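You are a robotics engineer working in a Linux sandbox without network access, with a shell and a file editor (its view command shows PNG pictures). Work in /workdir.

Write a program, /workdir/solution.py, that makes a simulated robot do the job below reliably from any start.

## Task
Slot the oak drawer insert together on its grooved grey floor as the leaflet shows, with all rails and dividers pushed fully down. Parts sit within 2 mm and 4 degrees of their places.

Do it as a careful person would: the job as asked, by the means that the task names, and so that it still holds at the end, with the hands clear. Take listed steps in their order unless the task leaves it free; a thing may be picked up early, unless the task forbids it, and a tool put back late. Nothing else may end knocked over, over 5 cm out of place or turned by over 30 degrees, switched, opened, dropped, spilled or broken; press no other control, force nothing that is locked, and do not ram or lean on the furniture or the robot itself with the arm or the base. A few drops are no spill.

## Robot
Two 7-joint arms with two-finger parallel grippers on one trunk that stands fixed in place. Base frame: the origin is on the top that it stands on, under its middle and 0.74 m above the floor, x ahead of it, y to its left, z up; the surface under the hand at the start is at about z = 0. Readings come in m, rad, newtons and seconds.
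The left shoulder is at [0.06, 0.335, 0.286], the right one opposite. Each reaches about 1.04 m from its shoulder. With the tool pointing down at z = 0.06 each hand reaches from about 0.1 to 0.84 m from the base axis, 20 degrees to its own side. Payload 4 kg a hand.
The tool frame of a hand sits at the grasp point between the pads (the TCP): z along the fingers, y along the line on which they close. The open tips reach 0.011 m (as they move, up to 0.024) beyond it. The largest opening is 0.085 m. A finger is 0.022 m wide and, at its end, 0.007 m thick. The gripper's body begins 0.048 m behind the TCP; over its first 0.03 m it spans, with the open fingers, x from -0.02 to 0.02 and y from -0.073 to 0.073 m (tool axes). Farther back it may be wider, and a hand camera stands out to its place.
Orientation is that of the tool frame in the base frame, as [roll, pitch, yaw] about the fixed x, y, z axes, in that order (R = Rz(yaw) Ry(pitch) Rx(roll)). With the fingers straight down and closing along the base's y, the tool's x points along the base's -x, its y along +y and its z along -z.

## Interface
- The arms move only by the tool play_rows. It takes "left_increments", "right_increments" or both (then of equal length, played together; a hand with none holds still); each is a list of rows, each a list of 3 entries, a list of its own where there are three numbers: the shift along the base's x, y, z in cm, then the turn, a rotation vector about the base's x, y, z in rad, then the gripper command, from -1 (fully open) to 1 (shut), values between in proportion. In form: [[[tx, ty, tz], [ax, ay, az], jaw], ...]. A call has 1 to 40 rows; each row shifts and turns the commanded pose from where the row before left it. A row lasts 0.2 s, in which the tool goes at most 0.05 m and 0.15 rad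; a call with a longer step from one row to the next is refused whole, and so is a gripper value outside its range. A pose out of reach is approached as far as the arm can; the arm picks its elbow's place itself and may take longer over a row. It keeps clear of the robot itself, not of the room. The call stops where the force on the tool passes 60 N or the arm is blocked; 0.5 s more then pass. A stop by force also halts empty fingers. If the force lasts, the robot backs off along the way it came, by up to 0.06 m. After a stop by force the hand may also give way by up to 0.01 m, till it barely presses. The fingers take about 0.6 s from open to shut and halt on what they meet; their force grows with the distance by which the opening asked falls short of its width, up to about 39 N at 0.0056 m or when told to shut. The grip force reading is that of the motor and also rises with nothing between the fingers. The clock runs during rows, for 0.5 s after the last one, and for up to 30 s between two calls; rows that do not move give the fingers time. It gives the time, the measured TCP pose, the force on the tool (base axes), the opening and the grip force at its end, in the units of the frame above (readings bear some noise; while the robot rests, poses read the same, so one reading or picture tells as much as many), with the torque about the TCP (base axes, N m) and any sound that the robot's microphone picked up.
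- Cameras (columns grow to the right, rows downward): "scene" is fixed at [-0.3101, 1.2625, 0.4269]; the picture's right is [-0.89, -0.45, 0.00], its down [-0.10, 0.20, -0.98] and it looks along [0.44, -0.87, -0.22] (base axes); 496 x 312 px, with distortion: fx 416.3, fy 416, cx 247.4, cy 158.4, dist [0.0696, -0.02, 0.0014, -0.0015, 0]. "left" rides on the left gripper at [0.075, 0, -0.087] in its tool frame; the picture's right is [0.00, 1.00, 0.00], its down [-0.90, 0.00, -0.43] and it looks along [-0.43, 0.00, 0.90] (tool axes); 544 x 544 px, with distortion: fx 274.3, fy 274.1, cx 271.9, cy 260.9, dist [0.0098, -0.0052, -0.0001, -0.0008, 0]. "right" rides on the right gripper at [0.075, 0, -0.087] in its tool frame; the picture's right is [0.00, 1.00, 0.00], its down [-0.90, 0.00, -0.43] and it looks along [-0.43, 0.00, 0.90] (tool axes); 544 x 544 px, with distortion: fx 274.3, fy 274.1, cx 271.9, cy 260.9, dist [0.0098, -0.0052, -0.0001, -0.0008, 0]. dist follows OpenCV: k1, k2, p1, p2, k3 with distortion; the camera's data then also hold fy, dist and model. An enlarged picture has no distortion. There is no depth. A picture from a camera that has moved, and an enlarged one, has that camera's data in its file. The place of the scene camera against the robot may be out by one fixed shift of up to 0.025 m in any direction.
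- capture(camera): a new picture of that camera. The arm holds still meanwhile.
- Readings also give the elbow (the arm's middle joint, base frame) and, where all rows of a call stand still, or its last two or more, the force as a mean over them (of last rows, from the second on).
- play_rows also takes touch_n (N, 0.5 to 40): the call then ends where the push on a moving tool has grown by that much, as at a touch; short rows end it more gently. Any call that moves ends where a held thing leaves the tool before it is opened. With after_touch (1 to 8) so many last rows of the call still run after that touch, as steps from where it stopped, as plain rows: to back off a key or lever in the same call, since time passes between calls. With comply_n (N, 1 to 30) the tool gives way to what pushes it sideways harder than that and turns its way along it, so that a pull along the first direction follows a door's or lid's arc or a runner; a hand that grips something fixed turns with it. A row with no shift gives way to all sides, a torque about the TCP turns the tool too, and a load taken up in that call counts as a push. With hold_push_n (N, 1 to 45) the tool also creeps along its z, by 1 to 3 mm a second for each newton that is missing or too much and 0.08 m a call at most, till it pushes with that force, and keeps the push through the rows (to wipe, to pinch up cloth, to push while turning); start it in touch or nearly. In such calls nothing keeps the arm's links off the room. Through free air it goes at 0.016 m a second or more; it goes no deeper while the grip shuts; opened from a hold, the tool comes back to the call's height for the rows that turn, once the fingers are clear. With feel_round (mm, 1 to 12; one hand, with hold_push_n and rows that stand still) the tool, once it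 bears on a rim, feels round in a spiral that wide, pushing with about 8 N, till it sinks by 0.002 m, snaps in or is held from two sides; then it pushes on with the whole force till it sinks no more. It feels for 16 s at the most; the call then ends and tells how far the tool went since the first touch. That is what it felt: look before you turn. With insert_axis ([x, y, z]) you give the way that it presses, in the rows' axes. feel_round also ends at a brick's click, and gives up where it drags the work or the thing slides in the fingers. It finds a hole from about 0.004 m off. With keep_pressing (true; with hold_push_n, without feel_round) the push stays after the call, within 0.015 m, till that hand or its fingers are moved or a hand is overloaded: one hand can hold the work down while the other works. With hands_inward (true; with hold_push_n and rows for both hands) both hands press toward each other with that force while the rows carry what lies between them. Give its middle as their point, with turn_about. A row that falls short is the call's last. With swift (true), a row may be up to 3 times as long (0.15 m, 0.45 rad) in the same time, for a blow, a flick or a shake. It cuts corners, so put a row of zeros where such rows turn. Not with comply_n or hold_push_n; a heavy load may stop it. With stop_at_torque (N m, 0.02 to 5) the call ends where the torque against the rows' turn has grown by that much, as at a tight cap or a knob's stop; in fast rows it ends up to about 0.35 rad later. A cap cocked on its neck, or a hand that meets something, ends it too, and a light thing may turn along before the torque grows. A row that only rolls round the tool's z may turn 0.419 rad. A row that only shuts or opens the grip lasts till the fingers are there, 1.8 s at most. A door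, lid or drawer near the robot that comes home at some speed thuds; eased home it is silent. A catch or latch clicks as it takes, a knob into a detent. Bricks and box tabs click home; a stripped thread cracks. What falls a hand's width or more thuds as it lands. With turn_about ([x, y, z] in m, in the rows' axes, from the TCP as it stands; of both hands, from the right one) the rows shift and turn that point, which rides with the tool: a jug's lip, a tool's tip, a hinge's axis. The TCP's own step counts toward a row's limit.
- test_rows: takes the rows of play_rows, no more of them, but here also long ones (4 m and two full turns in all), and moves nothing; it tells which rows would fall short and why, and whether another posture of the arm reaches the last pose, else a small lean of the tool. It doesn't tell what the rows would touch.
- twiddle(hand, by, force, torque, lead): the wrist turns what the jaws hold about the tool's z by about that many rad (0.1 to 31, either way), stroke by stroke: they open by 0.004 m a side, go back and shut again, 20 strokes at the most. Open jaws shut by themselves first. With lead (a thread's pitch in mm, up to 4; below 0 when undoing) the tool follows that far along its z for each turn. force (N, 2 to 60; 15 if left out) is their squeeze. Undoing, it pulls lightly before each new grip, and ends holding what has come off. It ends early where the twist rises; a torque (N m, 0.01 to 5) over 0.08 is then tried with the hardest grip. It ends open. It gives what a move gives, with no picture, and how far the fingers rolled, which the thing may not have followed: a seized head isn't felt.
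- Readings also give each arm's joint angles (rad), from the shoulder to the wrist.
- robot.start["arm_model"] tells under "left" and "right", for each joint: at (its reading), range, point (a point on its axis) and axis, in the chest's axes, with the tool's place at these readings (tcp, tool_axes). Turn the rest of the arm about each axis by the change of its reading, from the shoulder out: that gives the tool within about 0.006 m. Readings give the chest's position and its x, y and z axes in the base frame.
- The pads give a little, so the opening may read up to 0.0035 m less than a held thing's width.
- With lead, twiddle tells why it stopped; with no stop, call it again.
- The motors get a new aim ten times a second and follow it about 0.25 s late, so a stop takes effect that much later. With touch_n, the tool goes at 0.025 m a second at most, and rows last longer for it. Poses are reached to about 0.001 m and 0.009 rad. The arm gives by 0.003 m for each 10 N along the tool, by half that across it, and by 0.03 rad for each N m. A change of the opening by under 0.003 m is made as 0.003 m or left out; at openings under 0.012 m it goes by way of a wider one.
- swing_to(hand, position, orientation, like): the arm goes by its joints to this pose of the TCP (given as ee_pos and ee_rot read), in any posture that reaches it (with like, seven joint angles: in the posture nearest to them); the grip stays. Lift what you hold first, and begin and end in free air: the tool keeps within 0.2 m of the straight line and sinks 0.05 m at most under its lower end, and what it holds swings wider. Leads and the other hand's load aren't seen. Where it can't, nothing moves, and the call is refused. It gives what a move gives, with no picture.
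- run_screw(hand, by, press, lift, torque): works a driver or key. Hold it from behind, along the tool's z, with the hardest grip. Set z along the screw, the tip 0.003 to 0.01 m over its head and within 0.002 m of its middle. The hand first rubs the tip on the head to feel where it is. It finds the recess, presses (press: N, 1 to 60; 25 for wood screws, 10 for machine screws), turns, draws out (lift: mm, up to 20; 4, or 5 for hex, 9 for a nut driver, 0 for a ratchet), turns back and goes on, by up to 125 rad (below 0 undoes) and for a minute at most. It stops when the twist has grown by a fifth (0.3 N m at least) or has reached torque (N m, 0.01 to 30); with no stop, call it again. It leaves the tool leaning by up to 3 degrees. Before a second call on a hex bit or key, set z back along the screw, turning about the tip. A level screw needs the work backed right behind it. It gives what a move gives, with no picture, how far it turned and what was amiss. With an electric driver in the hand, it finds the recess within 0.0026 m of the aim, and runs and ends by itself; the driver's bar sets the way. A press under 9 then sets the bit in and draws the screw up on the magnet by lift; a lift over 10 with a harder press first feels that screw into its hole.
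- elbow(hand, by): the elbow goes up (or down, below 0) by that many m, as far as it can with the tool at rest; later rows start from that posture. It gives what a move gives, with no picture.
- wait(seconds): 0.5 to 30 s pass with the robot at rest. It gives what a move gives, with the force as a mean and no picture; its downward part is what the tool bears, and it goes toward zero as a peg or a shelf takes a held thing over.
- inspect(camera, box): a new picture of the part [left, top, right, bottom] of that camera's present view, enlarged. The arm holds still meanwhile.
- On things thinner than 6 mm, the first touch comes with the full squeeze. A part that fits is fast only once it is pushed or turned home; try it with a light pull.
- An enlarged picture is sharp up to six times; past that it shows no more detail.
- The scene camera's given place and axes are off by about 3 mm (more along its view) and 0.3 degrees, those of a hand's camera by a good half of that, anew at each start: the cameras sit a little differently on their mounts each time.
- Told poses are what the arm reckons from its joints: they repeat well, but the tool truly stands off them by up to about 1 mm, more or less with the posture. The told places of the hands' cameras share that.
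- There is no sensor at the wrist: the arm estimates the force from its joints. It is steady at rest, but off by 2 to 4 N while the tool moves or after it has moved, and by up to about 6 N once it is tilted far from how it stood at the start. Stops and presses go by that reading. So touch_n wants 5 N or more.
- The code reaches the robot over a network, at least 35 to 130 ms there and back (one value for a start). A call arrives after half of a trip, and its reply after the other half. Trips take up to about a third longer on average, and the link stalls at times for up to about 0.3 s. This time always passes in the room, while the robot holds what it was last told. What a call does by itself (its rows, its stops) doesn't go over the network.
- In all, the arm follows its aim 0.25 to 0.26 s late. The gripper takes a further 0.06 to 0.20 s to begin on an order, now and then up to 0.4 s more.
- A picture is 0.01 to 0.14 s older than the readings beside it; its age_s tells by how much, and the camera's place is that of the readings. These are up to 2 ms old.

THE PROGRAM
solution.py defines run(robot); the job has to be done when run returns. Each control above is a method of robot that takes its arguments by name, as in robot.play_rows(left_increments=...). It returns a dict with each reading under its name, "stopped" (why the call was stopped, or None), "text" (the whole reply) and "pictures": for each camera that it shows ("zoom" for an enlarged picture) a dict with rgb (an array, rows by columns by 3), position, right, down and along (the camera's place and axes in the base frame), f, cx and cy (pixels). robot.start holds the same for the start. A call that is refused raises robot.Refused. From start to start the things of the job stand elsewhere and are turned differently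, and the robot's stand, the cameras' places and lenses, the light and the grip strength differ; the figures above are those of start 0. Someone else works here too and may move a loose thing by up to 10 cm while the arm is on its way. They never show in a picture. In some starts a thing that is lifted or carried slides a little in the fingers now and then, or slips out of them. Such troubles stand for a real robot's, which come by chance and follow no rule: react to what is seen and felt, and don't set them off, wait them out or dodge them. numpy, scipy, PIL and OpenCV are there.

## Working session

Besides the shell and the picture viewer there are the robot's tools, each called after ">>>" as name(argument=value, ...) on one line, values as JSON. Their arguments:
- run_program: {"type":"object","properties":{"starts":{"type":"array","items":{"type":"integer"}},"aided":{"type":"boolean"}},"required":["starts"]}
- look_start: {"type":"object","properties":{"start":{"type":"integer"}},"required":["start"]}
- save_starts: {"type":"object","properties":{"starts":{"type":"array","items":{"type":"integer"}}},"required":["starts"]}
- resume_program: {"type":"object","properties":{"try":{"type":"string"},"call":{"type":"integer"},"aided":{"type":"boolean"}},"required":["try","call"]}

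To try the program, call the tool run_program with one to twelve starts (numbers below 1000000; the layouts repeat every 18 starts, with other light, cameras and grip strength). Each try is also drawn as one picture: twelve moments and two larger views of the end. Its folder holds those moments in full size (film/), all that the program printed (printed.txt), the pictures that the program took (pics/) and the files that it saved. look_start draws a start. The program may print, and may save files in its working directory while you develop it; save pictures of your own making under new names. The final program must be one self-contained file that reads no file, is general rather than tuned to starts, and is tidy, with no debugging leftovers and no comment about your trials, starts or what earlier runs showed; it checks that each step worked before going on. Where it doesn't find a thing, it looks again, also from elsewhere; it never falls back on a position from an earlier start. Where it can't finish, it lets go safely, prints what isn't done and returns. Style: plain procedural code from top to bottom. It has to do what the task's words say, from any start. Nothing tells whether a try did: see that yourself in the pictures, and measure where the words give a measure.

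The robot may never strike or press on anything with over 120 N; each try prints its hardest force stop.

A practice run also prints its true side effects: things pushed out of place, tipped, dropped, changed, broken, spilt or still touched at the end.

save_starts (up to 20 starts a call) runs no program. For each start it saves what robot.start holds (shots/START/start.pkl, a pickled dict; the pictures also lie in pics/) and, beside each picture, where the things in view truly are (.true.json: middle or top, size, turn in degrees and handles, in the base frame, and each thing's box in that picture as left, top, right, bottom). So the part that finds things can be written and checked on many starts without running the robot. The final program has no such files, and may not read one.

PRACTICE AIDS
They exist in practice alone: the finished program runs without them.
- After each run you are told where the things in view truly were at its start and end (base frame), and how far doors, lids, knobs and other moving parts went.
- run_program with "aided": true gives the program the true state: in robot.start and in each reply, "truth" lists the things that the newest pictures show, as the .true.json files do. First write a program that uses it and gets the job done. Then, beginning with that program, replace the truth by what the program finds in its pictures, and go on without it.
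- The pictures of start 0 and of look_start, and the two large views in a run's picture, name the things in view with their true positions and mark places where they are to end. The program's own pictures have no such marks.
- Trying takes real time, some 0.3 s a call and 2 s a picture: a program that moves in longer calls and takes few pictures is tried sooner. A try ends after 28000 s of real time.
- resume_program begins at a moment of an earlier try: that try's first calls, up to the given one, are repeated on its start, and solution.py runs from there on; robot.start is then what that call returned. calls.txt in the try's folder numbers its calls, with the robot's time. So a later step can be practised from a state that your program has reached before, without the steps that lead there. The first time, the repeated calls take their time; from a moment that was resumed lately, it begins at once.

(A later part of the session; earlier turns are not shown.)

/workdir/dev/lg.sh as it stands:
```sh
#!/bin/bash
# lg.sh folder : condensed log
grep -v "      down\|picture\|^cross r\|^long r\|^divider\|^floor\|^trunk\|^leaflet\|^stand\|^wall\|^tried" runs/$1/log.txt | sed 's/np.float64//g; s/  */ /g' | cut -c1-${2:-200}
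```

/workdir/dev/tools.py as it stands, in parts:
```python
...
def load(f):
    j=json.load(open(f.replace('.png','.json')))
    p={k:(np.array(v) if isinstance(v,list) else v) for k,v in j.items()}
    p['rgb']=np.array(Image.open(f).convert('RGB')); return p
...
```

```bash
cd /workdir && dev/lg.sh 010_start3 170 | grep -v travel | head -150
```

```text
== take right cross rail [ 441.2 -220.4 33.5] yaw 4.79 tilt 0.03 cost 0.0 at [0. 0. 0.0285] way [ 0. 0. -1.] depth 0.02 opening 0.026000000000000002
 sight [ 0.23 0.39 -0.09] mm [1.3 1.2 0.2] mrad 0.92 [('f', 0.92, 1.0), ('c', 0.89, 0.48), ('c', 0.86, 0.48), ('d', 0.77, 0.1), ('d', 0.95, 0.12), ('d', 0.84, 0.31), ('c'
 sight [0.53 0.44 0.18] mm [2.5 1.3 0.4] mrad 0.89 [('f', 0.91, 0.4), ('c', 0.87, 0.4), ('c', 0.85, 0.41), ('d', 0.86, 0.3), ('c', 0.7, 0.9)]
 at grasp [0.01 0.27 0.19] mm [-1. -2.1 6. ] mrad [-1.7 1.5 0. ]
 closed 0.0122 23.3 [-2.2 1.8 0.5]
 grip [-0.71 0.34 -0.3 ] mm [-0. -2.1 0.5] mrad [0.83 0.35]
== slot right ('cross rail', 35, 0) 0.02 0.026000000000000002
 grip [-0.21 -0.01 -0.35] mm [-0.1 5.1 -0.1] mrad [0.89 0.35]
 floor [-0.09 -0.04 0.39] mm [-1.4 1.3 0.4] mrad 0.93 seat [0. 0. 0.] mm [0. 0. 0.] mrad
 grip [ 0.11 -0.23 -0.49] mm [-0.1 1.6 -0. ] mrad [0.91 0.38]
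 floor [-0.15 0.09 0.55] mm [-0.5 1.6 -0. ] mrad 0.93 seat [0. 0. 0.] mm [0. 0. 0.] mrad
 grip [0.07 0.16 0.47] mm [-0. 3.5 -1.9] mrad [0.86 0.37]
 floor [0.1 0.16 0.86] mm [-1.2 2.4 0. ] mrad 0.94 seat [0. 0. 0.] mm [0. 0. 0.] mrad
 attempt 0 height -1.3
== take left cross rail [ 436.9 -170.7 33.5] yaw 4.79 tilt 0.18 cost 0.0 at [0. 0. 0.0285] way [ 0. 0. -1.] depth 0.02 opening 0.026000000000000002
 sight [-0.29 -0.09 -0.04] mm [ 2.2 0.5 -0.3] mrad 0.9 [('f', 0.91, 1.23), ('c', 0.82, 0.57), ('d', 0.87, 0.28), ('c', 0.49, 1.22)]
 sight [-0.53 -0.36 -0.18] mm [ 2.3 1. -0.1] mrad 0.84 [('f', 0.9, 0.78), ('c', 0.79, 0.57), ('d', 0.86, 0.16), ('c', 0.54, 0.88)]
 at grasp [0.28 0.09 0.84] mm [-4.3 3.1 -0.1] mrad [-1.3 -1.2 2. ]
 closed 0.0122 22.8 [-0.8 -2.8 3.2]
 grip [-0.2 0.32 -0.35] mm [-0.1 -0.9 1.5] mrad [0.79 0.34]
== slot left ('cross rail', 125, 0) 0.02 0.026000000000000002
 grip [ 0.16 -0.08 0.02] mm [0. 0.2 0.1] mrad [0.8 0.34]
 floor [ 0.39 -0.46 0.41] mm [-0.7 3.1 -1.2] mrad 0.87 seat [0. 0. 0.] mm [0. 0. 0.] mrad
 grip [-0.22 -0.05 0.09] mm [-0.1 -2.5 0.1] mrad [0.83 0.34]
 floor [ 0.5 -0.29 1.06] mm [-0.5 0.3 0.3] mrad 0.86 seat [0. 0. 0.] mm [0. 0. 0.] mrad
 grip [ 0.25 -0.13 0.11] mm [ 0.2 -2.6 1.2] mrad [0.83 0.33]
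 floor [-0.1 0.23 0.94] mm [-0.9 2.3 0.5] mrad 0.83 seat [0. 0. 0.] mm [0. 0. 0.] mrad
 attempt 0 height -0.8
== take right cross rail [ 445.5 -270.1 33.5] yaw 4.79 tilt 0.31 cost 0.22 at [0. 0. 0.0285] way [ 0. 0. -1.] depth 0.02 opening 0.026000000000000002
 sight [0.64 0.63 0.24] mm [2.9 0.8 0.6] mrad 0.9 [('f', 0.95, 0.3), ('d', 0.88, 0.13), ('d', 0.79, 0.16), ('d', 0.88, 0.29), ('c', 0.68, 1.77)]
 sight [ 0.46 0.27 -0.03] mm [-0.5 0.7 0.2] mrad 0.89 [('d', 0.87, 0.31), ('c', 0.63, 1.26)]
 at grasp [-0.43 0.02 0.21] mm [ 2.8 0.9 -1.1] mrad [-0.3 0.3 0.8]
 closed 0.0122 22.3 [-0.3 0.1 1. ]
 grip [0.3 0.35 0.06] mm [-0.1 1.7 0.2] mrad [0.82 0.36]
== slot right ('cross rail', -125, 0) 0.02 0.026000000000000002
 grip [-0.55 0.22 -0.15] mm [-0.1 4. -0. ] mrad [0.85 0.36]
 floor [-0.72 0.2 -0. ] mm [-3.4 1.4 0.3] mrad 0.88 seat [0. 0. 0.] mm [0. 0. 0.] mrad
 grip [ 0.11 -0.28 0.03] mm [-0.2 1.1 -0.5] mrad [0.88 0.36]
 floor [0.2 0.09 0.65] mm [-2.1 0.8 0.1] mrad 0.92 seat [0. 0. 0.] mm [0. 0. 0.] mrad
 grip [-0.49 0.22 0.25] mm [-0. 6. -2.] mrad [0.86 0.36]
 floor [-0.12 -0.13 0.94] mm [-1.9 -0.8 -0.4] mrad 0.95 seat [0. 0. 0.] mm [0. 0. 0.] mrad
 attempt 0 height -0.6
 seat ('cross rail', 35, 0) [ 0.14 -0.09 -0.15] mm [-6. 0.9 1.5] mrad 0.85 True
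 seat ('cross rail', 125, 0) [ 0.53 0.53 -0.11] mm [2.3 1.6 0.5] mrad 0.84 True
 seat ('cross rail', -125, 0) [-0.01 0.33 -0.43] mm [-1.9 -0.7 -0.8] mrad 0.79 True
== take left long rail [425.2 520.9 32.3] yaw -0.05 tilt 0.06 cost 0.03 at [0.007 0. 0.0265] way [ 0. 0. -1.] depth 0.02 opening 0.026000000000000002
 sight [ 0.28 0.11 -0.53] mm [-1.7 0.6 0.4] mrad 0.89 [('f', 0.94, 0.3), ('l', 0.81, 0.74), ('l', 0.82, 0.6), ('l', 0.82, 0.57), ('l', 0.81, 1.11)]
 sight [ 0.01 0.09 -0.57] mm [-2.1 -1.4 0.2] mrad 0.88 [('l', 0.85, 0.31), ('l', 0.79, 0.53), ('l', 0.87, 0.41), ('l', 0.81, 0.75)]
 at grasp [-1.07 -0.4 -0.79] mm [2.2 2.5 2.4] mrad [-0.8 -2.6 0.7]
 closed 0.0122 22.6 [-1.9 -2.6 2.1]
 grip [ 0.22 1.52 -0.42] mm [-0.2 2.3 0.4] mrad [0.82 0.32]
== slot left ('long rail', 0, 30) 0.12 0.026000000000000002
 grip [-1.03 -0.32 0.45] mm [-0.1 -0.7 -0.3] mrad [0.82 0.33]
 floor [0.04 0.67 0.66] mm [-4.2 3.5 -0.7] mrad 0.85 seat [-0.2 0.13 0. ] mm [-0. 0. 0.2] mrad
 grip [-0.28 -0.14 0.2 ] mm [-0.1 0. 1.2] mrad [0.83 0.33]
 floor [ 0.19 -0.06 0.99] mm [-3.3 1.5 0.3] mrad 0.86 seat [-0.25 0.18 0. ] mm [ 0. 0. -0.3] mrad
 grip [0.23 0.19 0.13] mm [ 0. -1.1 -2.7] mrad [0.87 0.32]
 floor [0.07 0.11 1.15] mm [-1.8 -1.7 0.2] mrad 0.84 seat [-0.1 0.01 0. ] mm [ 0. -0. 0.1] mrad
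 attempt 0 height -0.3
== take left long rail [425.2 470.9 32.3] yaw -0.05 tilt 0.06 cost 0.08 at [0.007 0. 0.0265] way [ 0. 0. -1.] depth 0.02 opening 0.026000000000000002
 sight [ 0.66 0.5 -0.04] mm [-0.6 0.9 0.6] mrad 0.92 [('f', 0.84, 0.63), ('c', 0.83, 0.36), ('l', 0.79, 0.09), ('l', 0.78, 0.65), ('l', 0.78, 0.69), ('l', 0.83, 1.1)]
 sight [ 0.59 0.56 -0.19] mm [-0.1 1.4 0.4] mrad 0.85 [('f', 0.86, 0.31), ('l', 0.82, 0.58), ('l', 0.83, 0.53), ('l', 0.82, 0.98)]
 at grasp [-0.43 -0.49 0.52] mm [-7.1 3.2 -2.4] mrad [-0.7 0.1 1.9]
 closed 0.0122 22.6 [-2.8 -1.7 1.2]
 grip [ 0.02 1.35 -0.14] mm [-0.2 4.1 -1.1] mrad [0.74 0.32]
== slot left ('long rail', 0, -30) 0.15 0.026000000000000002
 grip [-0.77 -0.24 0.01] mm [-0.1 -0.3 0.2] mrad [0.75 0.33]
 floor [-0.15 -0.36 0.34] mm [-0.2 1.6 0.6] mrad 0.85 seat [-0.3 -0.12 0. ] mm [ 0. -0. -1.1] mrad
 grip [-0.85 0.11 -0.23] mm [-0.1 0.8 0.1] mrad [0.85 0.33]
 floor [0.09 0.34 0.51] mm [ 0.5 -0.3 -1.3] mrad 0.84 seat [-0.26 -0.03 0. ] mm [ 0. -0. -0.3] mrad
 grip [ 0.1 -0.19 0.07] mm [ 0.1 -1. 2.2] mrad [0.89 0.33]
 floor [-0.09 0. 0.92] mm [-1.9 -0.3 1.7] mrad 0.77 seat [-0.05 -0.09 0. ] mm [-0. 0. -0.3] mrad
 attempt 0 height -0.4
 seat ('cross rail', 35, 0) [-0.37 -0.07 0.11] mm [-3. -1.1 1. ] mrad 0.82 True
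 seat ('cross rail', 125, 0) [-0.17 0.24 0.09] mm [ 9.2 -0.9 1.4] mrad 0.81 True
 seat ('cross rail', -125, 0) [-0.19 0.14 -0.14] mm [-1.9 -0.8 1.3] mrad 0.79 True
 seat ('long rail', 0, 30) [-0.34 -0.12 -0.22] mm [ 0.8 -1.2 -0.4] mrad 0.88 True
 seat ('long rail', 0, -30) [ 0.05 -0.25 -0.39] mm [ 3.7 -1.7 -0.3] mrad 0.88 True
== take left long rail [425.1 420.7 32.2] yaw -0.04 tilt 0.32 cost 0.05 at [0.007 0. 0.0265] way [ 0. 0. -1.] depth 0.02 opening 0.026000000000000002
 sight [0.49 0.27 0.44] mm [-1.8 1.5 0.2] mrad 0.92 [('f', 0.77, 0.68), ('c', 0.74, 0.59), ('l', 0.84, 0.19), ('l', 0.75, 0.3), ('l', 0.75, 0.54), ('l', 0.85, 1.19)]
 sight [-0.12 0.74 -0.29] mm [-1.9 0.3 0.3] mrad 0.77 [('f', 0.74, 0.49), ('c', 0.75, 0.11), ('l', 0.67, 0.15), ('l', 0.77, 0.2), ('l', 0.72, 0.46), ('l', 0.82, 1.11)]
 at grasp [-0.03 -0.52 -0.11] mm [ 1.8 6. -0.4] mrad [ 0. -1.7 0.5]
 closed 0.0122 23.3 [-0.5 -0.8 0.1]
 grip [ 0.14 1.33 -0.53] mm [-0.1 3.7 -1. ] mrad [0.82 0.32]
== slot left ('long rail', 0, 90) 0.1 0.026000000000000002
 grip [-0.86 -0.13 0.51] mm [-0.1 1.4 1.3] mrad [0.8 0.33]
 floor [ 0.17 -0.24 0.81] mm [-4.5 3.1 -0.5] mrad 0.82 seat [-0.23 0.35 0. ] mm [ 0. -0. 1.2] mrad
 grip [-0.2 -0.36 -0.16] mm [-0.1 0.7 0.5] mrad [0.76 0.33]
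 floor [ 0.07 -0.01 0.8 ] mm [-3. 2.5 -0.8] mrad 0.81 seat [-0.25 0.24 0. ] mm [-0. 0. 0.] mrad
 grip [0.29 0.32 0.15] mm [ 0. 0. -2.2] mrad [0.86 0.32]
 floor [0.15 0.55 1.14] mm [ 0.1 0.7 -0.1] mrad 0.69 seat [-0.09 0.06 0. ] mm [-0. 0. 0.7] mrad
 attempt 0 height -0.7
== take left long rail [347.8 348.3 32.3] yaw -4.68 tilt 0.07 cost 0.35 at [0.0129 0. 0.0285] way [-0.2474 0. -0.9689] depth 0.02 opening 0.026000000000000002
 sight [1.09 0.93 0.13] mm [-0.1 1.8 -0.5] mrad 0.86 [('f', 0.73, 0.66), ('c', 0.92, 0.49), ('l', 0.86, 0.26), ('l', 0.87, 0.35), ('l', 0.96, 0.11), ('l', 0.79, 1.14)]
 sight [0.95 0.71 0.35] mm [0.1 2.1 0.2] mrad 0.84 [('f', 0.67, 0.55), ('c', 0.9, 0.32), ('l', 0.8, 0.14), ('l', 0.79, 0.22), ('l', 0.77, 0.95)]
 at grasp [-0.28 -0.14 0.06] mm [-0.6 -5.3 0.3] mrad [-2.1 -1. 0.1]
 closed 0.0122 22.5 [-2.6 -2.6 1.4]
 grip [-0.38 1.59 -0.5 ] mm [-0.4 4.8 2.2] mrad [0.81 0.32]
== slot left ('long rail', 0, -90) 0.13 0.026000000000000002
 grip [-0.78 -0.7 0.24] mm [ 0.1 -1.4 0.8] mrad [0.82 0.31]
 floor [-0.08 -0.14 0.91] mm [-2.1 1.5 1.6] mrad 0.84 seat [-0.1 0.09 -0. ] mm [-0. -0. 0.6] mrad
 grip [ 0.15 -0.07 -0.14] mm [-0.2 -0. -0.1] mrad [0.77 0.33]
 floor [-0.43 -0.08 0.35] mm [-0.5 3.3 -0.4] mrad 0.82 seat [-0.1 -0.17 0. ] mm [-0. 0. 0.2] mrad
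 grip [-0.42 0.21 -0.28] mm [-0. 1.7 1.9] mrad [0.9 0.31]
 floor [-0.5 0.04 0.73] mm [ 1.3 1.6 -2.8] mrad 0.84 seat [-0.21 -0.02 0. ] mm [ 0. 0. -0.1] mrad
 attempt 0 height 0.7
 seat ('cross rail', 35, 0) [0.89 0.31 0.37] mm [-0.3 -0.6 0. ] mrad 0.74 True
 seat ('cross rail', 125, 0) [0.82 0.67 0.21] mm [10.4 -1.2 -0.1] mrad 0.76 True
 seat ('cross rail', -125, 0) [0.85 0.6 0.28] mm [8.7 0.8 0.5] mrad 0.8 True
 seat ('long rail', 0, 30) [-0.6 -0.06 -0.11] mm [-0.2 -1.2 -0.8] mrad 0.89 True
 seat ('long rail', 0, -30) [-0.58 -0.19 -0.24] mm [ 2.6 -1.1 -0.4] mrad 0.88 True
 seat ('long rail', 0, 90) [-0.53 0.02 -0.13] mm [ 0.5 -0.9 -1. ] mrad 0.88 True
 seat ('long rail', 0, -90) [-0.67 -0.3 -0.29] mm [ 5.7 -0. 0.5] mrad 0.84 True
== take left divider [ 244.9 -275.1 32. ] yaw -168.76 tilt 0.08 cost 0.0 at [0. 0. 0.0265] way [ 0. 0. -1.] depth 0.02 opening 0.026000000000000002
 sight [ 0.56 -1.71 0.11] mm [-1.5 -0.9 0. ] mrad 0.84 [('d', 0.93, 0.25), ('c', 0.79, 1.68)]
 sight [ 0.15 -1.67 0.11] mm [-2.4 -1.8 1.3] mrad 0.86 [('d', 0.87, 0.09), ('c', 0.86, 1.28)]
 at grasp [ 0.69 0.67 -0.03] mm [ 4.9 1.2 -4.6] mrad [-0.5 -2.2 0.3]
 closed 0.0122 23.0 [-0.5 -1.6 -1.1]
 grip [-0.12 -1.17 -0.07] mm [ 0.1 -0.7 0.6] mrad [0.77 0.13]
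== slot left ('divider', -70, 60) 0.09 0.026000000000000002
 grip [ 1.05 -0.08 -0. ] mm [0. 0.7 1. ] mrad [0.73 0.13]
 floor [-0.83 -1.3 0.55] mm [-1.4 -0.2 -0.5] mrad 0.79 seat [0.16 0.12 0. ] mm [-0. 0. -1.9] mrad
 grip [ 0.08 -0.41 -0.11] mm [0. 0.4 0.4] mrad [0.74 0.13]
 floor [-0.22 0.2 0.41] mm [-1.6 -1.7 -0.1] mrad 0.75 seat [-0.01 0.14 0. ] mm [-0. -0. -1.] mrad
 grip [ 1.65 -0.16 -2.91] mm [ -0.4 -89. 3.4] mrad [0.83 0.13]
 floor [0.07 0.38 0.54] mm [-2.7 -0.3 1. ] mrad 0.75 seat [0.09 0.19 0. ] mm [0. 0. 0.9] mrad
 attempt 0 height -2.2
== take right divider [ 453.3 -341.7 32.3] yaw 81.58 tilt 0.08 cost 0.01 at [0. 0. 0.0265] way [ 0. 0. -1.] depth 0.02 opening 0.026000000000000002
 sight [ 0.99 -0.83 0.41] mm [-2. -3. -0.7] mrad 0.94 [('c', 0.77, 1.85)]
 sight [ 0.86 -0.62 -0.08] mm [-0.7 -2.2 0.3] mrad 0.94 [('c', 0.7, 1.36)]
 at grasp [-0.6 -0.03 0.09] mm [ 2.8 2.7 -1.8] mrad [-0.4 0.5 -0.7]
 closed 0.0122 22.8 [-0.5 0.8 -0.3]
 grip [-0.19 -0.37 -0.26] mm [0. 1.1 0.1] mrad [0.9 0.13]
== slot right ('divider', -70, -60) 0.02 0.026000000000000002
 grip [-1.05 -1.19 -0.28] mm [ 0.1 -0.1 0.5] mrad [0.83 0.13]
 floor [-0.33 -0.34 0.14] mm [ 0.4 1.1 -1. ] mrad 0.85 seat [0.3 0.4 0. ] mm [0. 0. 0.2] mrad
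 grip [-0.18 0.54 0.16] mm [-0.1 1.7 0.4] mrad [0.86 0.13]
 floor [0.46 0.37 0.18] mm [-0.1 -1.4 -0.2] mrad 0.85 seat [0.23 0.37 0. ] mm [0. 0. 0.3] mrad
 attempt 0 height 11.9
 grip [-0.17 -0.48 -0.14] mm [0. 0.6 1. ] mrad [0.88 0.13]
 floor [-0.37 -0.07 0.4 ] mm [0.6 1.6 0.9] mrad 0.89 seat [0.17 0.09 0. ] mm [ 0. 0. -4.2] mrad
 grip [ 0.04 0.02 -0.02] mm [0. 0.4 1.1] mrad [0.86 0.13]
 floor [0.24 0.04 0.44] mm [1.3 1.6 0.1] mrad 0.9 seat [ 0.12 -0.05 0. ] mm [ 0. 0. -7.3] mrad
 attempt 1 height -0.1
 seat ('cross rail', 35, 0) [-0.57 0.16 0.47] mm [11.5 0.2 0.9] mrad 0.86 True
 seat ('cross rail', 125, 0) [-0.49 -0.11 0.52] mm [-4.4 -1.6 1.3] mrad 0.87 True
 seat ('cross rail', -125, 0) [-0.67 -0.26 0.23] mm [-1.5 1.9 1.5] mrad 0.85 True
 seat ('long rail', 0, 30) [-0.09 0.09 -0.15] mm [-2.9 0. -0.4] mrad 0.88 True
 seat ('long rail', 0, -30) [ 0.52 0.42 -0.14] mm [-0.7 -0.2 -0.3] mrad 0.9 True
 seat ('long rail', 0, 90) [-0.37 0.37 -0.18] mm [-4.9 0. 1.5] mrad 0.88 True
```

View /workdir/runs/010_start3/film.png

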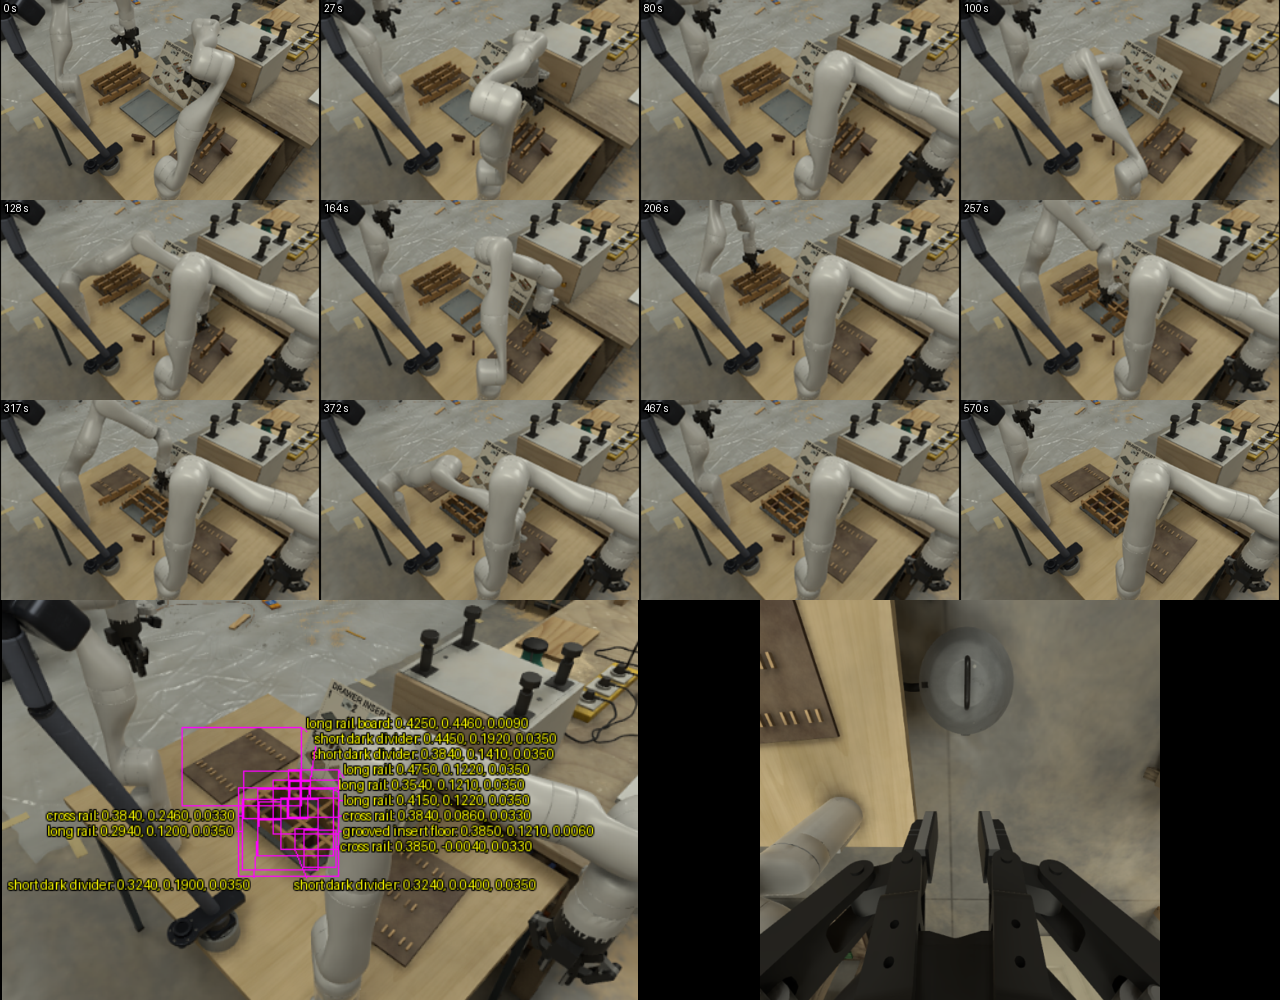

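```bash
cd /workdir && dev/lg.sh 010_start2 150 | grep -v "travel\|^ sight\|^ floor\|^ seat" | cut -c1-190 | head -90
```

```text
== take right cross rail [ 459.7 -195.1 33.6] yaw -0.80 tilt 0.15 cost 0.0 at [0. 0. 0.0285] way [ 0. 0. -1.] depth 0.02 opening 0.026000000000000002
 at grasp [-0.63 -0.3 0.01] mm [ 4.9 -0.3 -0.4] mrad [-0.7 0.7 1.8]
 closed 0.0121 44.7 [-0.8 1. 1.8]
 grip [ 0.06 -1.29 -0.06] mm [ 0.3 0.7 -0. ] mrad [0.84 0.34]
== slot right ('cross rail', -125, 0) 0.1 0.026000000000000002
 grip [-0.32 -0.34 0.06] mm [0.3 0.1 0.3] mrad [0.86 0.34]
 grip [ 0.25 -0.02 -0.48] mm [-0.1 0.1 0. ] mrad [0.82 0.35]
 grip [0.17 0.46 0.03] mm [-0.2 -0.4 1.6] mrad [0.84 0.34]
 attempt 0 height 0.6
== take left cross rail [ 460.5 -145. 33.9] yaw -0.83 tilt 0.13 cost 0.0 at [0. 0. 0.0285] way [ 0. 0. -1.] depth 0.02 opening 0.026000000000000002
 at grasp [ 0.82 -0.98 -0.04] mm [-1.7 -0. -3.1] mrad [ 2. 0.4 -0.5]
 closed 0.0121 45.0 [1.5 1.8 0. ]
 grip [-0.1 -1.33 -0.11] mm [ 0.3 -4.7 -1.4] mrad [0.76 0.35]
== slot left ('cross rail', 125, 0) 0.1 0.026000000000000002
 grip [ 0.71 0.99 -0.56] mm [ 0.1 -0.2 -0.3] mrad [0.87 0.37]
 grip [-0.03 0.04 0. ] mm [0.2 1.5 2. ] mrad [0.86 0.37]
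 grip [-0.21 0.37 0.1 ] mm [-0.1 0.5 -1.2] mrad [0.85 0.34]
 attempt 0 height -0.4
== take right cross rail [ 459. -244.9 33.5] yaw -0.82 tilt 0.39 cost 0.75 at [-0.06 0. 0.0285] way [ 0. 0. -1.] depth 0.02 opening 0.0260000000000000
 at grasp [-0.01 -0.26 0.1 ] mm [ 2. -4.8 -0.1] mrad [ 0.4 -0.9 1.9]
 closed 0.0121 44.3 [ 0.5 -0.7 2.1]
 grip [ 0.07 -1.2 0. ] mm [0.2 1.6 0.7] mrad [0.83 0.33]
== slot right ('cross rail', 35, 0) 0.09 0.026000000000000002
 grip [-1.26 -0.2 0.02] mm [0.2 3.5 0.1] mrad [0.86 0.33]
 grip [ 0.03 0.09 -0.24] mm [0. 3.4 0.7] mrad [0.9 0.33]
 grip [ 0.01 -0.18 -0.12] mm [-0. 2. -1.7] mrad [0.9 0.33]
 attempt 0 height 0.2
 no stand right
== take left long rail [366.5 488.5 31.8] yaw -4.98 tilt 0.18 cost 0.24 at [0.007 0. 0.0265] way [ 0. 0. -1.] depth 0.02 opening 0.026000000000000002
 at grasp [-0.51 0.24 0. ] mm [-0.2 -2.9 -4.3] mrad [1.8 0.3 0.3]
 closed 0.0121 45.0 [1.4 0.7 0.5]
 grip [-0.26 -0.19 -0.41] mm [ 0. 2. -0.2] mrad [0.78 0.32]
== slot left ('long rail', 0, -30) 0.13 0.026000000000000002
 grip [0.65 0.1 0.52] mm [ 0.1 0.6 -1.3] mrad [0.78 0.32]
 grip [-0.5 -0.2 -0.17] mm [0.1 1. 0.7] mrad [0.8 0.31]
 grip [ 0.23 -0.06 0.06] mm [-0. -2.4 2.2] mrad [0.84 0.31]
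 attempt 0 height -0.1
== take left long rail [357.7 388.7 31.7] yaw -4.98 tilt 0.10 cost 0.35 at [0.0129 0. 0.0285] way [-0.2474 0. -0.9689] depth 0.02 opening 0.0260000000
 at grasp [ 0.34 -0.29 -0.63] mm [ 2.9 -3.6 3.4] mrad [ 1.6 -0.5 0. ]
 closed 0.0121 44.9 [ 1.7 -0.7 -0.1]
 stopped left stopped in row 7 (left hand): the held thing left the tool; the commanded pose is now the measured one
!! TROUBLE a long rail slipped out of the fingers
== take left long rail [357.9 388.9 31.6] yaw -5.00 tilt 0.12 cost 0.42 at [0.007 0. 0.0265] way [ 0. 0. -1.] depth 0.02 opening 0.026000000000000002
 at grasp [ 0.76 -0.31 -0.47] mm [ 4. -0.3 -3.5] mrad [ 1.7 -0.8 0.4]
 closed 0.0121 45.0 [ 1.7 -0.4 -0.1]
 grip [-0.53 0.01 -0.35] mm [-0.1 3.5 -1.2] mrad [0.8 0.32]
== slot left ('long rail', 0, 30) 0.18 0.026000000000000002
 grip [-0.27 -0.37 -0.43] mm [ 0.1 0.7 -0.6] mrad [0.84 0.31]
 grip [0.05 0.04 0.11] mm [-0.1 -0.5 0.3] mrad [0.84 0.31]
 grip [ 0.16 -0.23 0.37] mm [ 0.1 -2.5 -0.7] mrad [0.84 0.31]
 attempt 0 height -0.4
== take left long rail [365.7 329.3 22.8] yaw 179.72 tilt 0.71 cost 0.42 at [0.007 0. 0.0265] way [ 0. 0. -1.] depth 0.02 opening 0.026000000000000002
 at grasp [ 0.36 0.15 -0.6 ] mm [-0.7 2.6 -6.3] mrad [ 2.3 -0.6 0.9]
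 closed 0.0121 44.7 [1.6 0.1 1. ]
 grip [ 0.04 0.48 -0.41] mm [-0.1 0. 0.9] mrad [0.78 0.32]
== slot left ('long rail', 0, -90) 0.08 0.026000000000000002
 grip [ 0.38 -1.06 -0.74] mm [ 0.1 -3. 0.3] mrad [0.75 0.34]
 grip [-0.18 -0.25 -0.85] mm [-0. -3.7 -1.2] mrad [0.83 0.35]
 grip [-0.01 0.33 -0. ] mm [-0.1 -0.5 -0.6] mrad [0.87 0.36]
 attempt 0 height 0.7
== take left long rail [392.5 602.5 11.1] yaw 167.09 tilt 96.89 cost 3.13 at [0.007 0.0176 0. ] way [ 0. -1. 0.] depth 0.0095 opening 0.059
 at grasp [-0. 0. 0.25] mm [ 2.8 0.8 -3.6] mrad [1.6 0.3 0.6]
 closed 0.0449 44.6 [1.3 0.2 0.7]
 grip [ 0.13 0.45 -0.49] mm [-0.1 -0.8 3.3] mrad [0.86 0.38]
== meeting [0.4069 0.3116 0.2326] [-0.0033 -0.6967 -0.7174]
 stopped left stopped in row 6 (left hand): the held thing left the tool; the commanded pose is now the measured one
!! TROUBLE a long rail slipped out of the fingers
== take left long rail [395. 547.9 19.4] yaw 145.22 tilt 94.82 cost 3.03 at [0.007 0.0176 0. ] way [ 0. -1. 0.] depth 0.0095 opening 0.059
 at grasp [-0.15 -0.56 -0.4 ] mm [-1.5 1.8 1.7] mrad [1.5 0.1 0.8]
 closed 0.0449 44.8 [ 1.2 -0.1 0. ]
 grip [ 0.29 -0.09 -0.76] mm [-0.1 -1.8 -2.1] mrad [0.84 0.38]
== meeting [0.3368 0.3122 0.2336] [ 0.0021 -0.6966 -0.7174]
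 stopped left stopped in row 9 (left hand): the held thing left the tool; the commanded pose is now the measured one
!! TROUBLE a long rail slipped out of the fingers
!! TROUBLE the right hand did not get where it should
cpu 78.915294106
```

```bash
cd /workdir && dev/lg.sh 010_start10 150 | grep -v "travel\|^ sight\|^ floor\|^ seat" | cut -c1-190 | head -110
```

```text
== take right cross rail [ 470.5 -290. 33.7] yaw -0.00 tilt 0.26 cost 0.0 at [0. 0. 0.0285] way [ 0. 0. -1.] depth 0.02 opening 0.026000000000000002
 at grasp [-0.23 -0.14 -0.09] mm [ 1.2 0.6 -2. ] mrad [-0.8 0.5 2.1]
 closed 0.012 40.9 [-0.8 0.7 1.9]
 grip [-0.14 0.36 -0.24] mm [-0.2 3.7 -0.8] mrad [0.83 0.37]
== slot right ('cross rail', 125, 0) 0.02 0.026000000000000002
 grip [ 0.57 -0.43 -0.18] mm [-0.2 0.8 0.2] mrad [0.85 0.35]
 grip [ 0.01 -0.01 -0.02] mm [-0. 1.4 0.3] mrad [0.87 0.35]
 grip [ 0.02 -0.32 0.66] mm [0. 1.2 0.1] mrad [0.84 0.35]
 attempt 0 height -0.5
== take right cross rail [ 470.5 -239.9 33.4] yaw -179.98 tilt 0.12 cost 0.0 at [0. 0. 0.0285] way [ 0. 0. -1.] depth 0.02 opening 0.02600000000000000
 at grasp [-0.49 0.03 0.41] mm [-5.3 -1.4 -3. ] mrad [-0.5 0.7 0.2]
 closed 0.012 40.9 [-0.7 0.6 0. ]
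 grip [-0.75 -0.61 -0.34] mm [ 0.3 -2.7 -1.1] mrad [0.83 0.37]
== slot right ('cross rail', -125, 0) 0.04 0.026000000000000002
 grip [-0.45 0.57 0.28] mm [ 0.2 1.8 -0.9] mrad [0.87 0.35]
 grip [ 0.01 -0.06 0.08] mm [0.1 1. 0.4] mrad [0.86 0.36]
 grip [0.11 0.21 0.06] mm [-0.2 -5.6 2.7] mrad [0.82 0.35]
 attempt 0 height -0.7
== take right cross rail [ 470.5 -339.9 34. ] yaw 179.98 tilt 0.18 cost 0.0 at [0. 0. 0.0285] way [ 0. 0. -1.] depth 0.02 opening 0.026000000000000002
 at grasp [-0.35 -0.09 -0.19] mm [-1.5 0.1 2.4] mrad [-0.9 -0.7 0.6]
 closed 0.012 40.9 [-0.8 -1.1 0.5]
 grip [-0.24 -0.49 -0.82] mm [ 0.3 -5.3 -1.1] mrad [0.82 0.37]
== slot right ('cross rail', 35, 0) 0.03 0.026000000000000002
 grip [-0.16 0.84 -0.03] mm [0.2 0. 0.5] mrad [0.87 0.35]
 grip [-0.1 0.05 0.12] mm [ 0.1 -0.1 0.5] mrad [0.84 0.35]
 grip [ 0.17 -0.55 0.05] mm [ 0. -2. 0.3] mrad [0.85 0.37]
 attempt 0 height -0.2
== take left long rail [425.4 420.8 32. ] yaw -0.05 tilt 0.21 cost 0.06 at [0.007 0. 0.0265] way [ 0. 0. -1.] depth 0.02 opening 0.026000000000000002
 at grasp [-0.58 -0.31 0.78] mm [ 1.1 -3.3 1.7] mrad [ 0.1 -0.9 -1.4]
 closed 0.012 40.6 [ 0.4 -1.2 -1.3]
 grip [ 0.22 0.82 -0.04] mm [-0.2 -2.1 -1.1] mrad [0.82 0.29]
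== slot left ('long rail', 0, -30) 0.06 0.026000000000000002
 grip [-0.3 0.38 -0.36] mm [ 0. -0.8 -0.9] mrad [0.77 0.3 ]
 grip [-0.09 -0.48 0.36] mm [ 0.1 -0.1 -0.4] mrad [0.73 0.29]
 grip [ 0.17 0.21 -0.02] mm [-0. -2.1 -2.1] mrad [0.79 0.29]
 attempt 0 height 0.3
== take left long rail [425.4 370.6 32.1] yaw -0.05 tilt 0.30 cost 2.54 at [-0.0391 0. 0.0435] way [-0.2474 0. -0.9689] depth 0.005 opening 0.017
 at grasp [0.57 0.57 0.02] mm [-5.6 3.6 -0.7] mrad [ 0.1 -0.8 0.1]
 closed 0.012 40.8 [-0.1 -1. 0.5]
 grip [-0.44 0.36 -1.11] mm [-0.1 1.4 -2.7] mrad [0.79 0.35]
== slot left ('long rail', 0, 30) 0.03 0.026000000000000002
 grip [-3.81 0.59 -4.8 ] mm [-0.7 88.6 -0.5] mrad [0.73 0.31]
 grip [ 0.41 -0.12 0.51] mm [ 0.1 -2.4 -0. ] mrad [0.82 0.31]
 grip [ 0.47 -0.06 0.97] mm [-0. 1.7 1. ] mrad [0.87 0.32]
 attempt 0 height -0.6
== take left long rail [474.2 345.7 32.1] yaw -179.93 tilt 0.11 cost 2.58 at [0.007 0. 0.0425] way [ 0. 0. -1.] depth 0.004 opening 0.017
 at grasp [ 0.51 -0.4 0.6 ] mm [ 0.1 -5.3 1. ] mrad [-0.2 -0.3 -0.5]
 closed 0.012 40.6 [-0.5 -0.4 -0.6]
 stopped left stopped in row 4 (left hand): the held thing left the tool; the commanded pose is now the measured one
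!! TROUBLE a long rail slipped out of the fingers
== take left long rail [425.9 320.9 31.5] yaw -0.03 tilt 0.55 cost 2.53 at [0.007 0. 0.0425] way [ 0. 0. -1.] depth 0.004 opening 0.02
 at grasp [-0.11 0.54 0.21] mm [ 4.1 -2.7 6.4] mrad [ 0.1 -1.1 -0.7]
 closed 0.012 40.7 [-0.3 -1. -0.6]
 grip [ 0.52 1.12 -0.02] mm [-0.1 2.3 2.1] mrad [0.85 0.35]
== slot left ('long rail', 0, -90) 0.08 0.026000000000000002
 grip [-0.47 0.09 0.2 ] mm [-0. 1.7 -1. ] mrad [0.75 0.34]
 stopped left stopped in row 3 (left hand): the held thing left the tool; the commanded pose is now the measured one
!! TROUBLE a long rail slipped out of the fingers
== take right long rail [223.7 -49.6 51.8] yaw -34.94 tilt 15.23 cost 0.03 at [0.007 0. 0.0265] way [ 0. 0. -1.] depth 0.02 opening 0.0260000000000000
!! TROUBLE the right hand did not get where it should
!! TROUBLE the right hand did not get where it should
cpu 87.160678689
```

```bash
cd /workdir && cat > dev/slips.py <<'EOF'
import pickle,sys,numpy as np
np.set_printoptions(precision=3,suppress=True,linewidth=170)
for f in sys.argv[1:]:
    d=pickle.load(open(f'runs/{f}/calls.pkl','rb')); C=d['calls']
    for i,(n,k,r) in enumerate(C):
        if isinstance(r,dict) and r.get('stopped') and 'left the tool' in r['stopped']:
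            hand='left' if 'left_increments' in k else 'right'
            rows=k[hand+'_increments']
            prev=[c for c in C[:i] if isinstance(c[2],dict) and hand+'_ee_pos' in c[2]][-1][2]
            print(f,i+1,r['stopped'][:60],'nrows',len(rows),'row0',np.array(rows[0][0]),np.array(rows[0][1]),'from',np.array(prev[hand+'_ee_pos']),prev['time'],'to',np.array(r[hand+'_ee_pos']),r['time'],'gap',r[hand+'_finger_gap'],r[hand+'_grip_force'])
            if '-v' in sys.argv[0]: print(r['text'])
            last=r
print(last['text'])
EOF
python3 dev/slips.py 010_start2 010_start10 010_start14; cat runs/010_start10/printed.txt; ls runs/010_start10 runs/010_start10/film
```

```text
010_start2 157 stopped in row 7 (left hand): the held thing left the tool;  nrows 7 row0 [0.    0.    1.298] [0. 0. 0.] from [0.372 0.388 0.061] 254.3 to [0.373 0.388 0.152] 256.4 gap 0.0 34.3
010_start2 277 stopped in row 6 (left hand): the held thing left the tool;  nrows 27 row0 [ 0.118 -0.774  0.214] [-0.016 -0.011 -0.071] from [0.386 0.605 0.13 ] 427.1 to [0.394 0.544 0.15 ] 429.0 gap 0.0207 2.6
010_start2 313 stopped in row 9 (left hand): the held thing left the tool;  nrows 21 row0 [-0.389 -1.279  0.463] [-0.03  -0.011 -0.124] from [0.389 0.553 0.136] 509.7 to [0.36  0.447 0.176] 512.5 gap 0.0 36.4
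010_start10 203 stopped in row 4 (left hand): the held thing left the tool;  nrows 7 row0 [0.    0.    1.296] [0. 0. 0.] from [0.469 0.346 0.074] 284.2 to [0.469 0.347 0.12 ] 285.4 gap 0.0 31.2
010_start10 241 stopped in row 3 (left hand): the held thing left the tool;  nrows 3 row0 [ 0.033 -0.018 -1.076] [-0.     0.001 -0.   ] from [ 0.228 -0.053  0.166] 367.0 to [ 0.23  -0.053  0.133] 368.5 gap 0.0 32.7
010_start14 63 stopped in row 6 (right hand): the held thing left the tool; nrows 7 row0 [0.   0.   1.31] [0. 0. 0.] from [ 0.421 -0.191  0.062] 166.9 to [ 0.421 -0.191  0.127] 168.4 gap 0.0 29.9
time: 168.4
left_ee_pos: [0.2505, 0.6187, 0.3496]
left_ee_rot: [-3.14, -0.003, -0.002]
left_contact_force: [-0.3, -0.3, 0.9]
left_wrist_torque: [0.15, -0.12, -0.09]
left_finger_gap: 0.0853
left_grip_force: 0.1
left_joint angles: [-0.297, 0.08, 0.768, 1.656, -0.059, 1.422, 1.073]
left_elbow: [0.0949, 0.3478, 0.7048]
right_ee_pos: [0.4209, -0.1906, 0.1274]
right_ee_rot: [3.142, 0.0, -0.009]
right_contact_force: [-1.1, -1.2, 1.1]
right_wrist_torque: [0.14, -0.22, -0.04]
right_finger_gap: 0.0
right_grip_force: 29.9
right_joint angles: [1.101, 0.623, 1.086, 1.998, -0.689, 0.948, 0.333]
right_elbow: [0.1812, -0.1108, 0.6241]
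right joints allow a turn about the tool's z of: [3.84, -4.538]
chest position: [0.0001, 0.0001, 0.2857]
chest axes: [[1.0, 0.0, 0.0], [0.0, 1.0, 0.0], [0.0, 0.0, 1.0]]
stopped in row 6 (right hand): the held thing left the tool; the commanded pose is now the measured one
Trouble: a long rail slipped out of the fingers.
Trouble: a long rail slipped out of the fingers.
Trouble: the right hand did not get where it should.
Trouble: the right hand did not get where it should.
Not done: [('long rail', 0, 90), ('long rail', 0, -90), ('divider', -70, 60), ('divider', -70, -60), ('divider', -20, 0), ('divider', 80, -60)].
runs/010_start10:
calls.pkl
calls.txt
film
film.png
log.txt
pics
printed.txt
solution.py

runs/010_start10/film:
00_0s.png
01_23s.png
02_48s.png
03_97s.png
04_114s.png
05_144s.png
06_172s.png
07_215s.png
08_253s.png
09_299s.png
10_396s.png
11_455s.png
```

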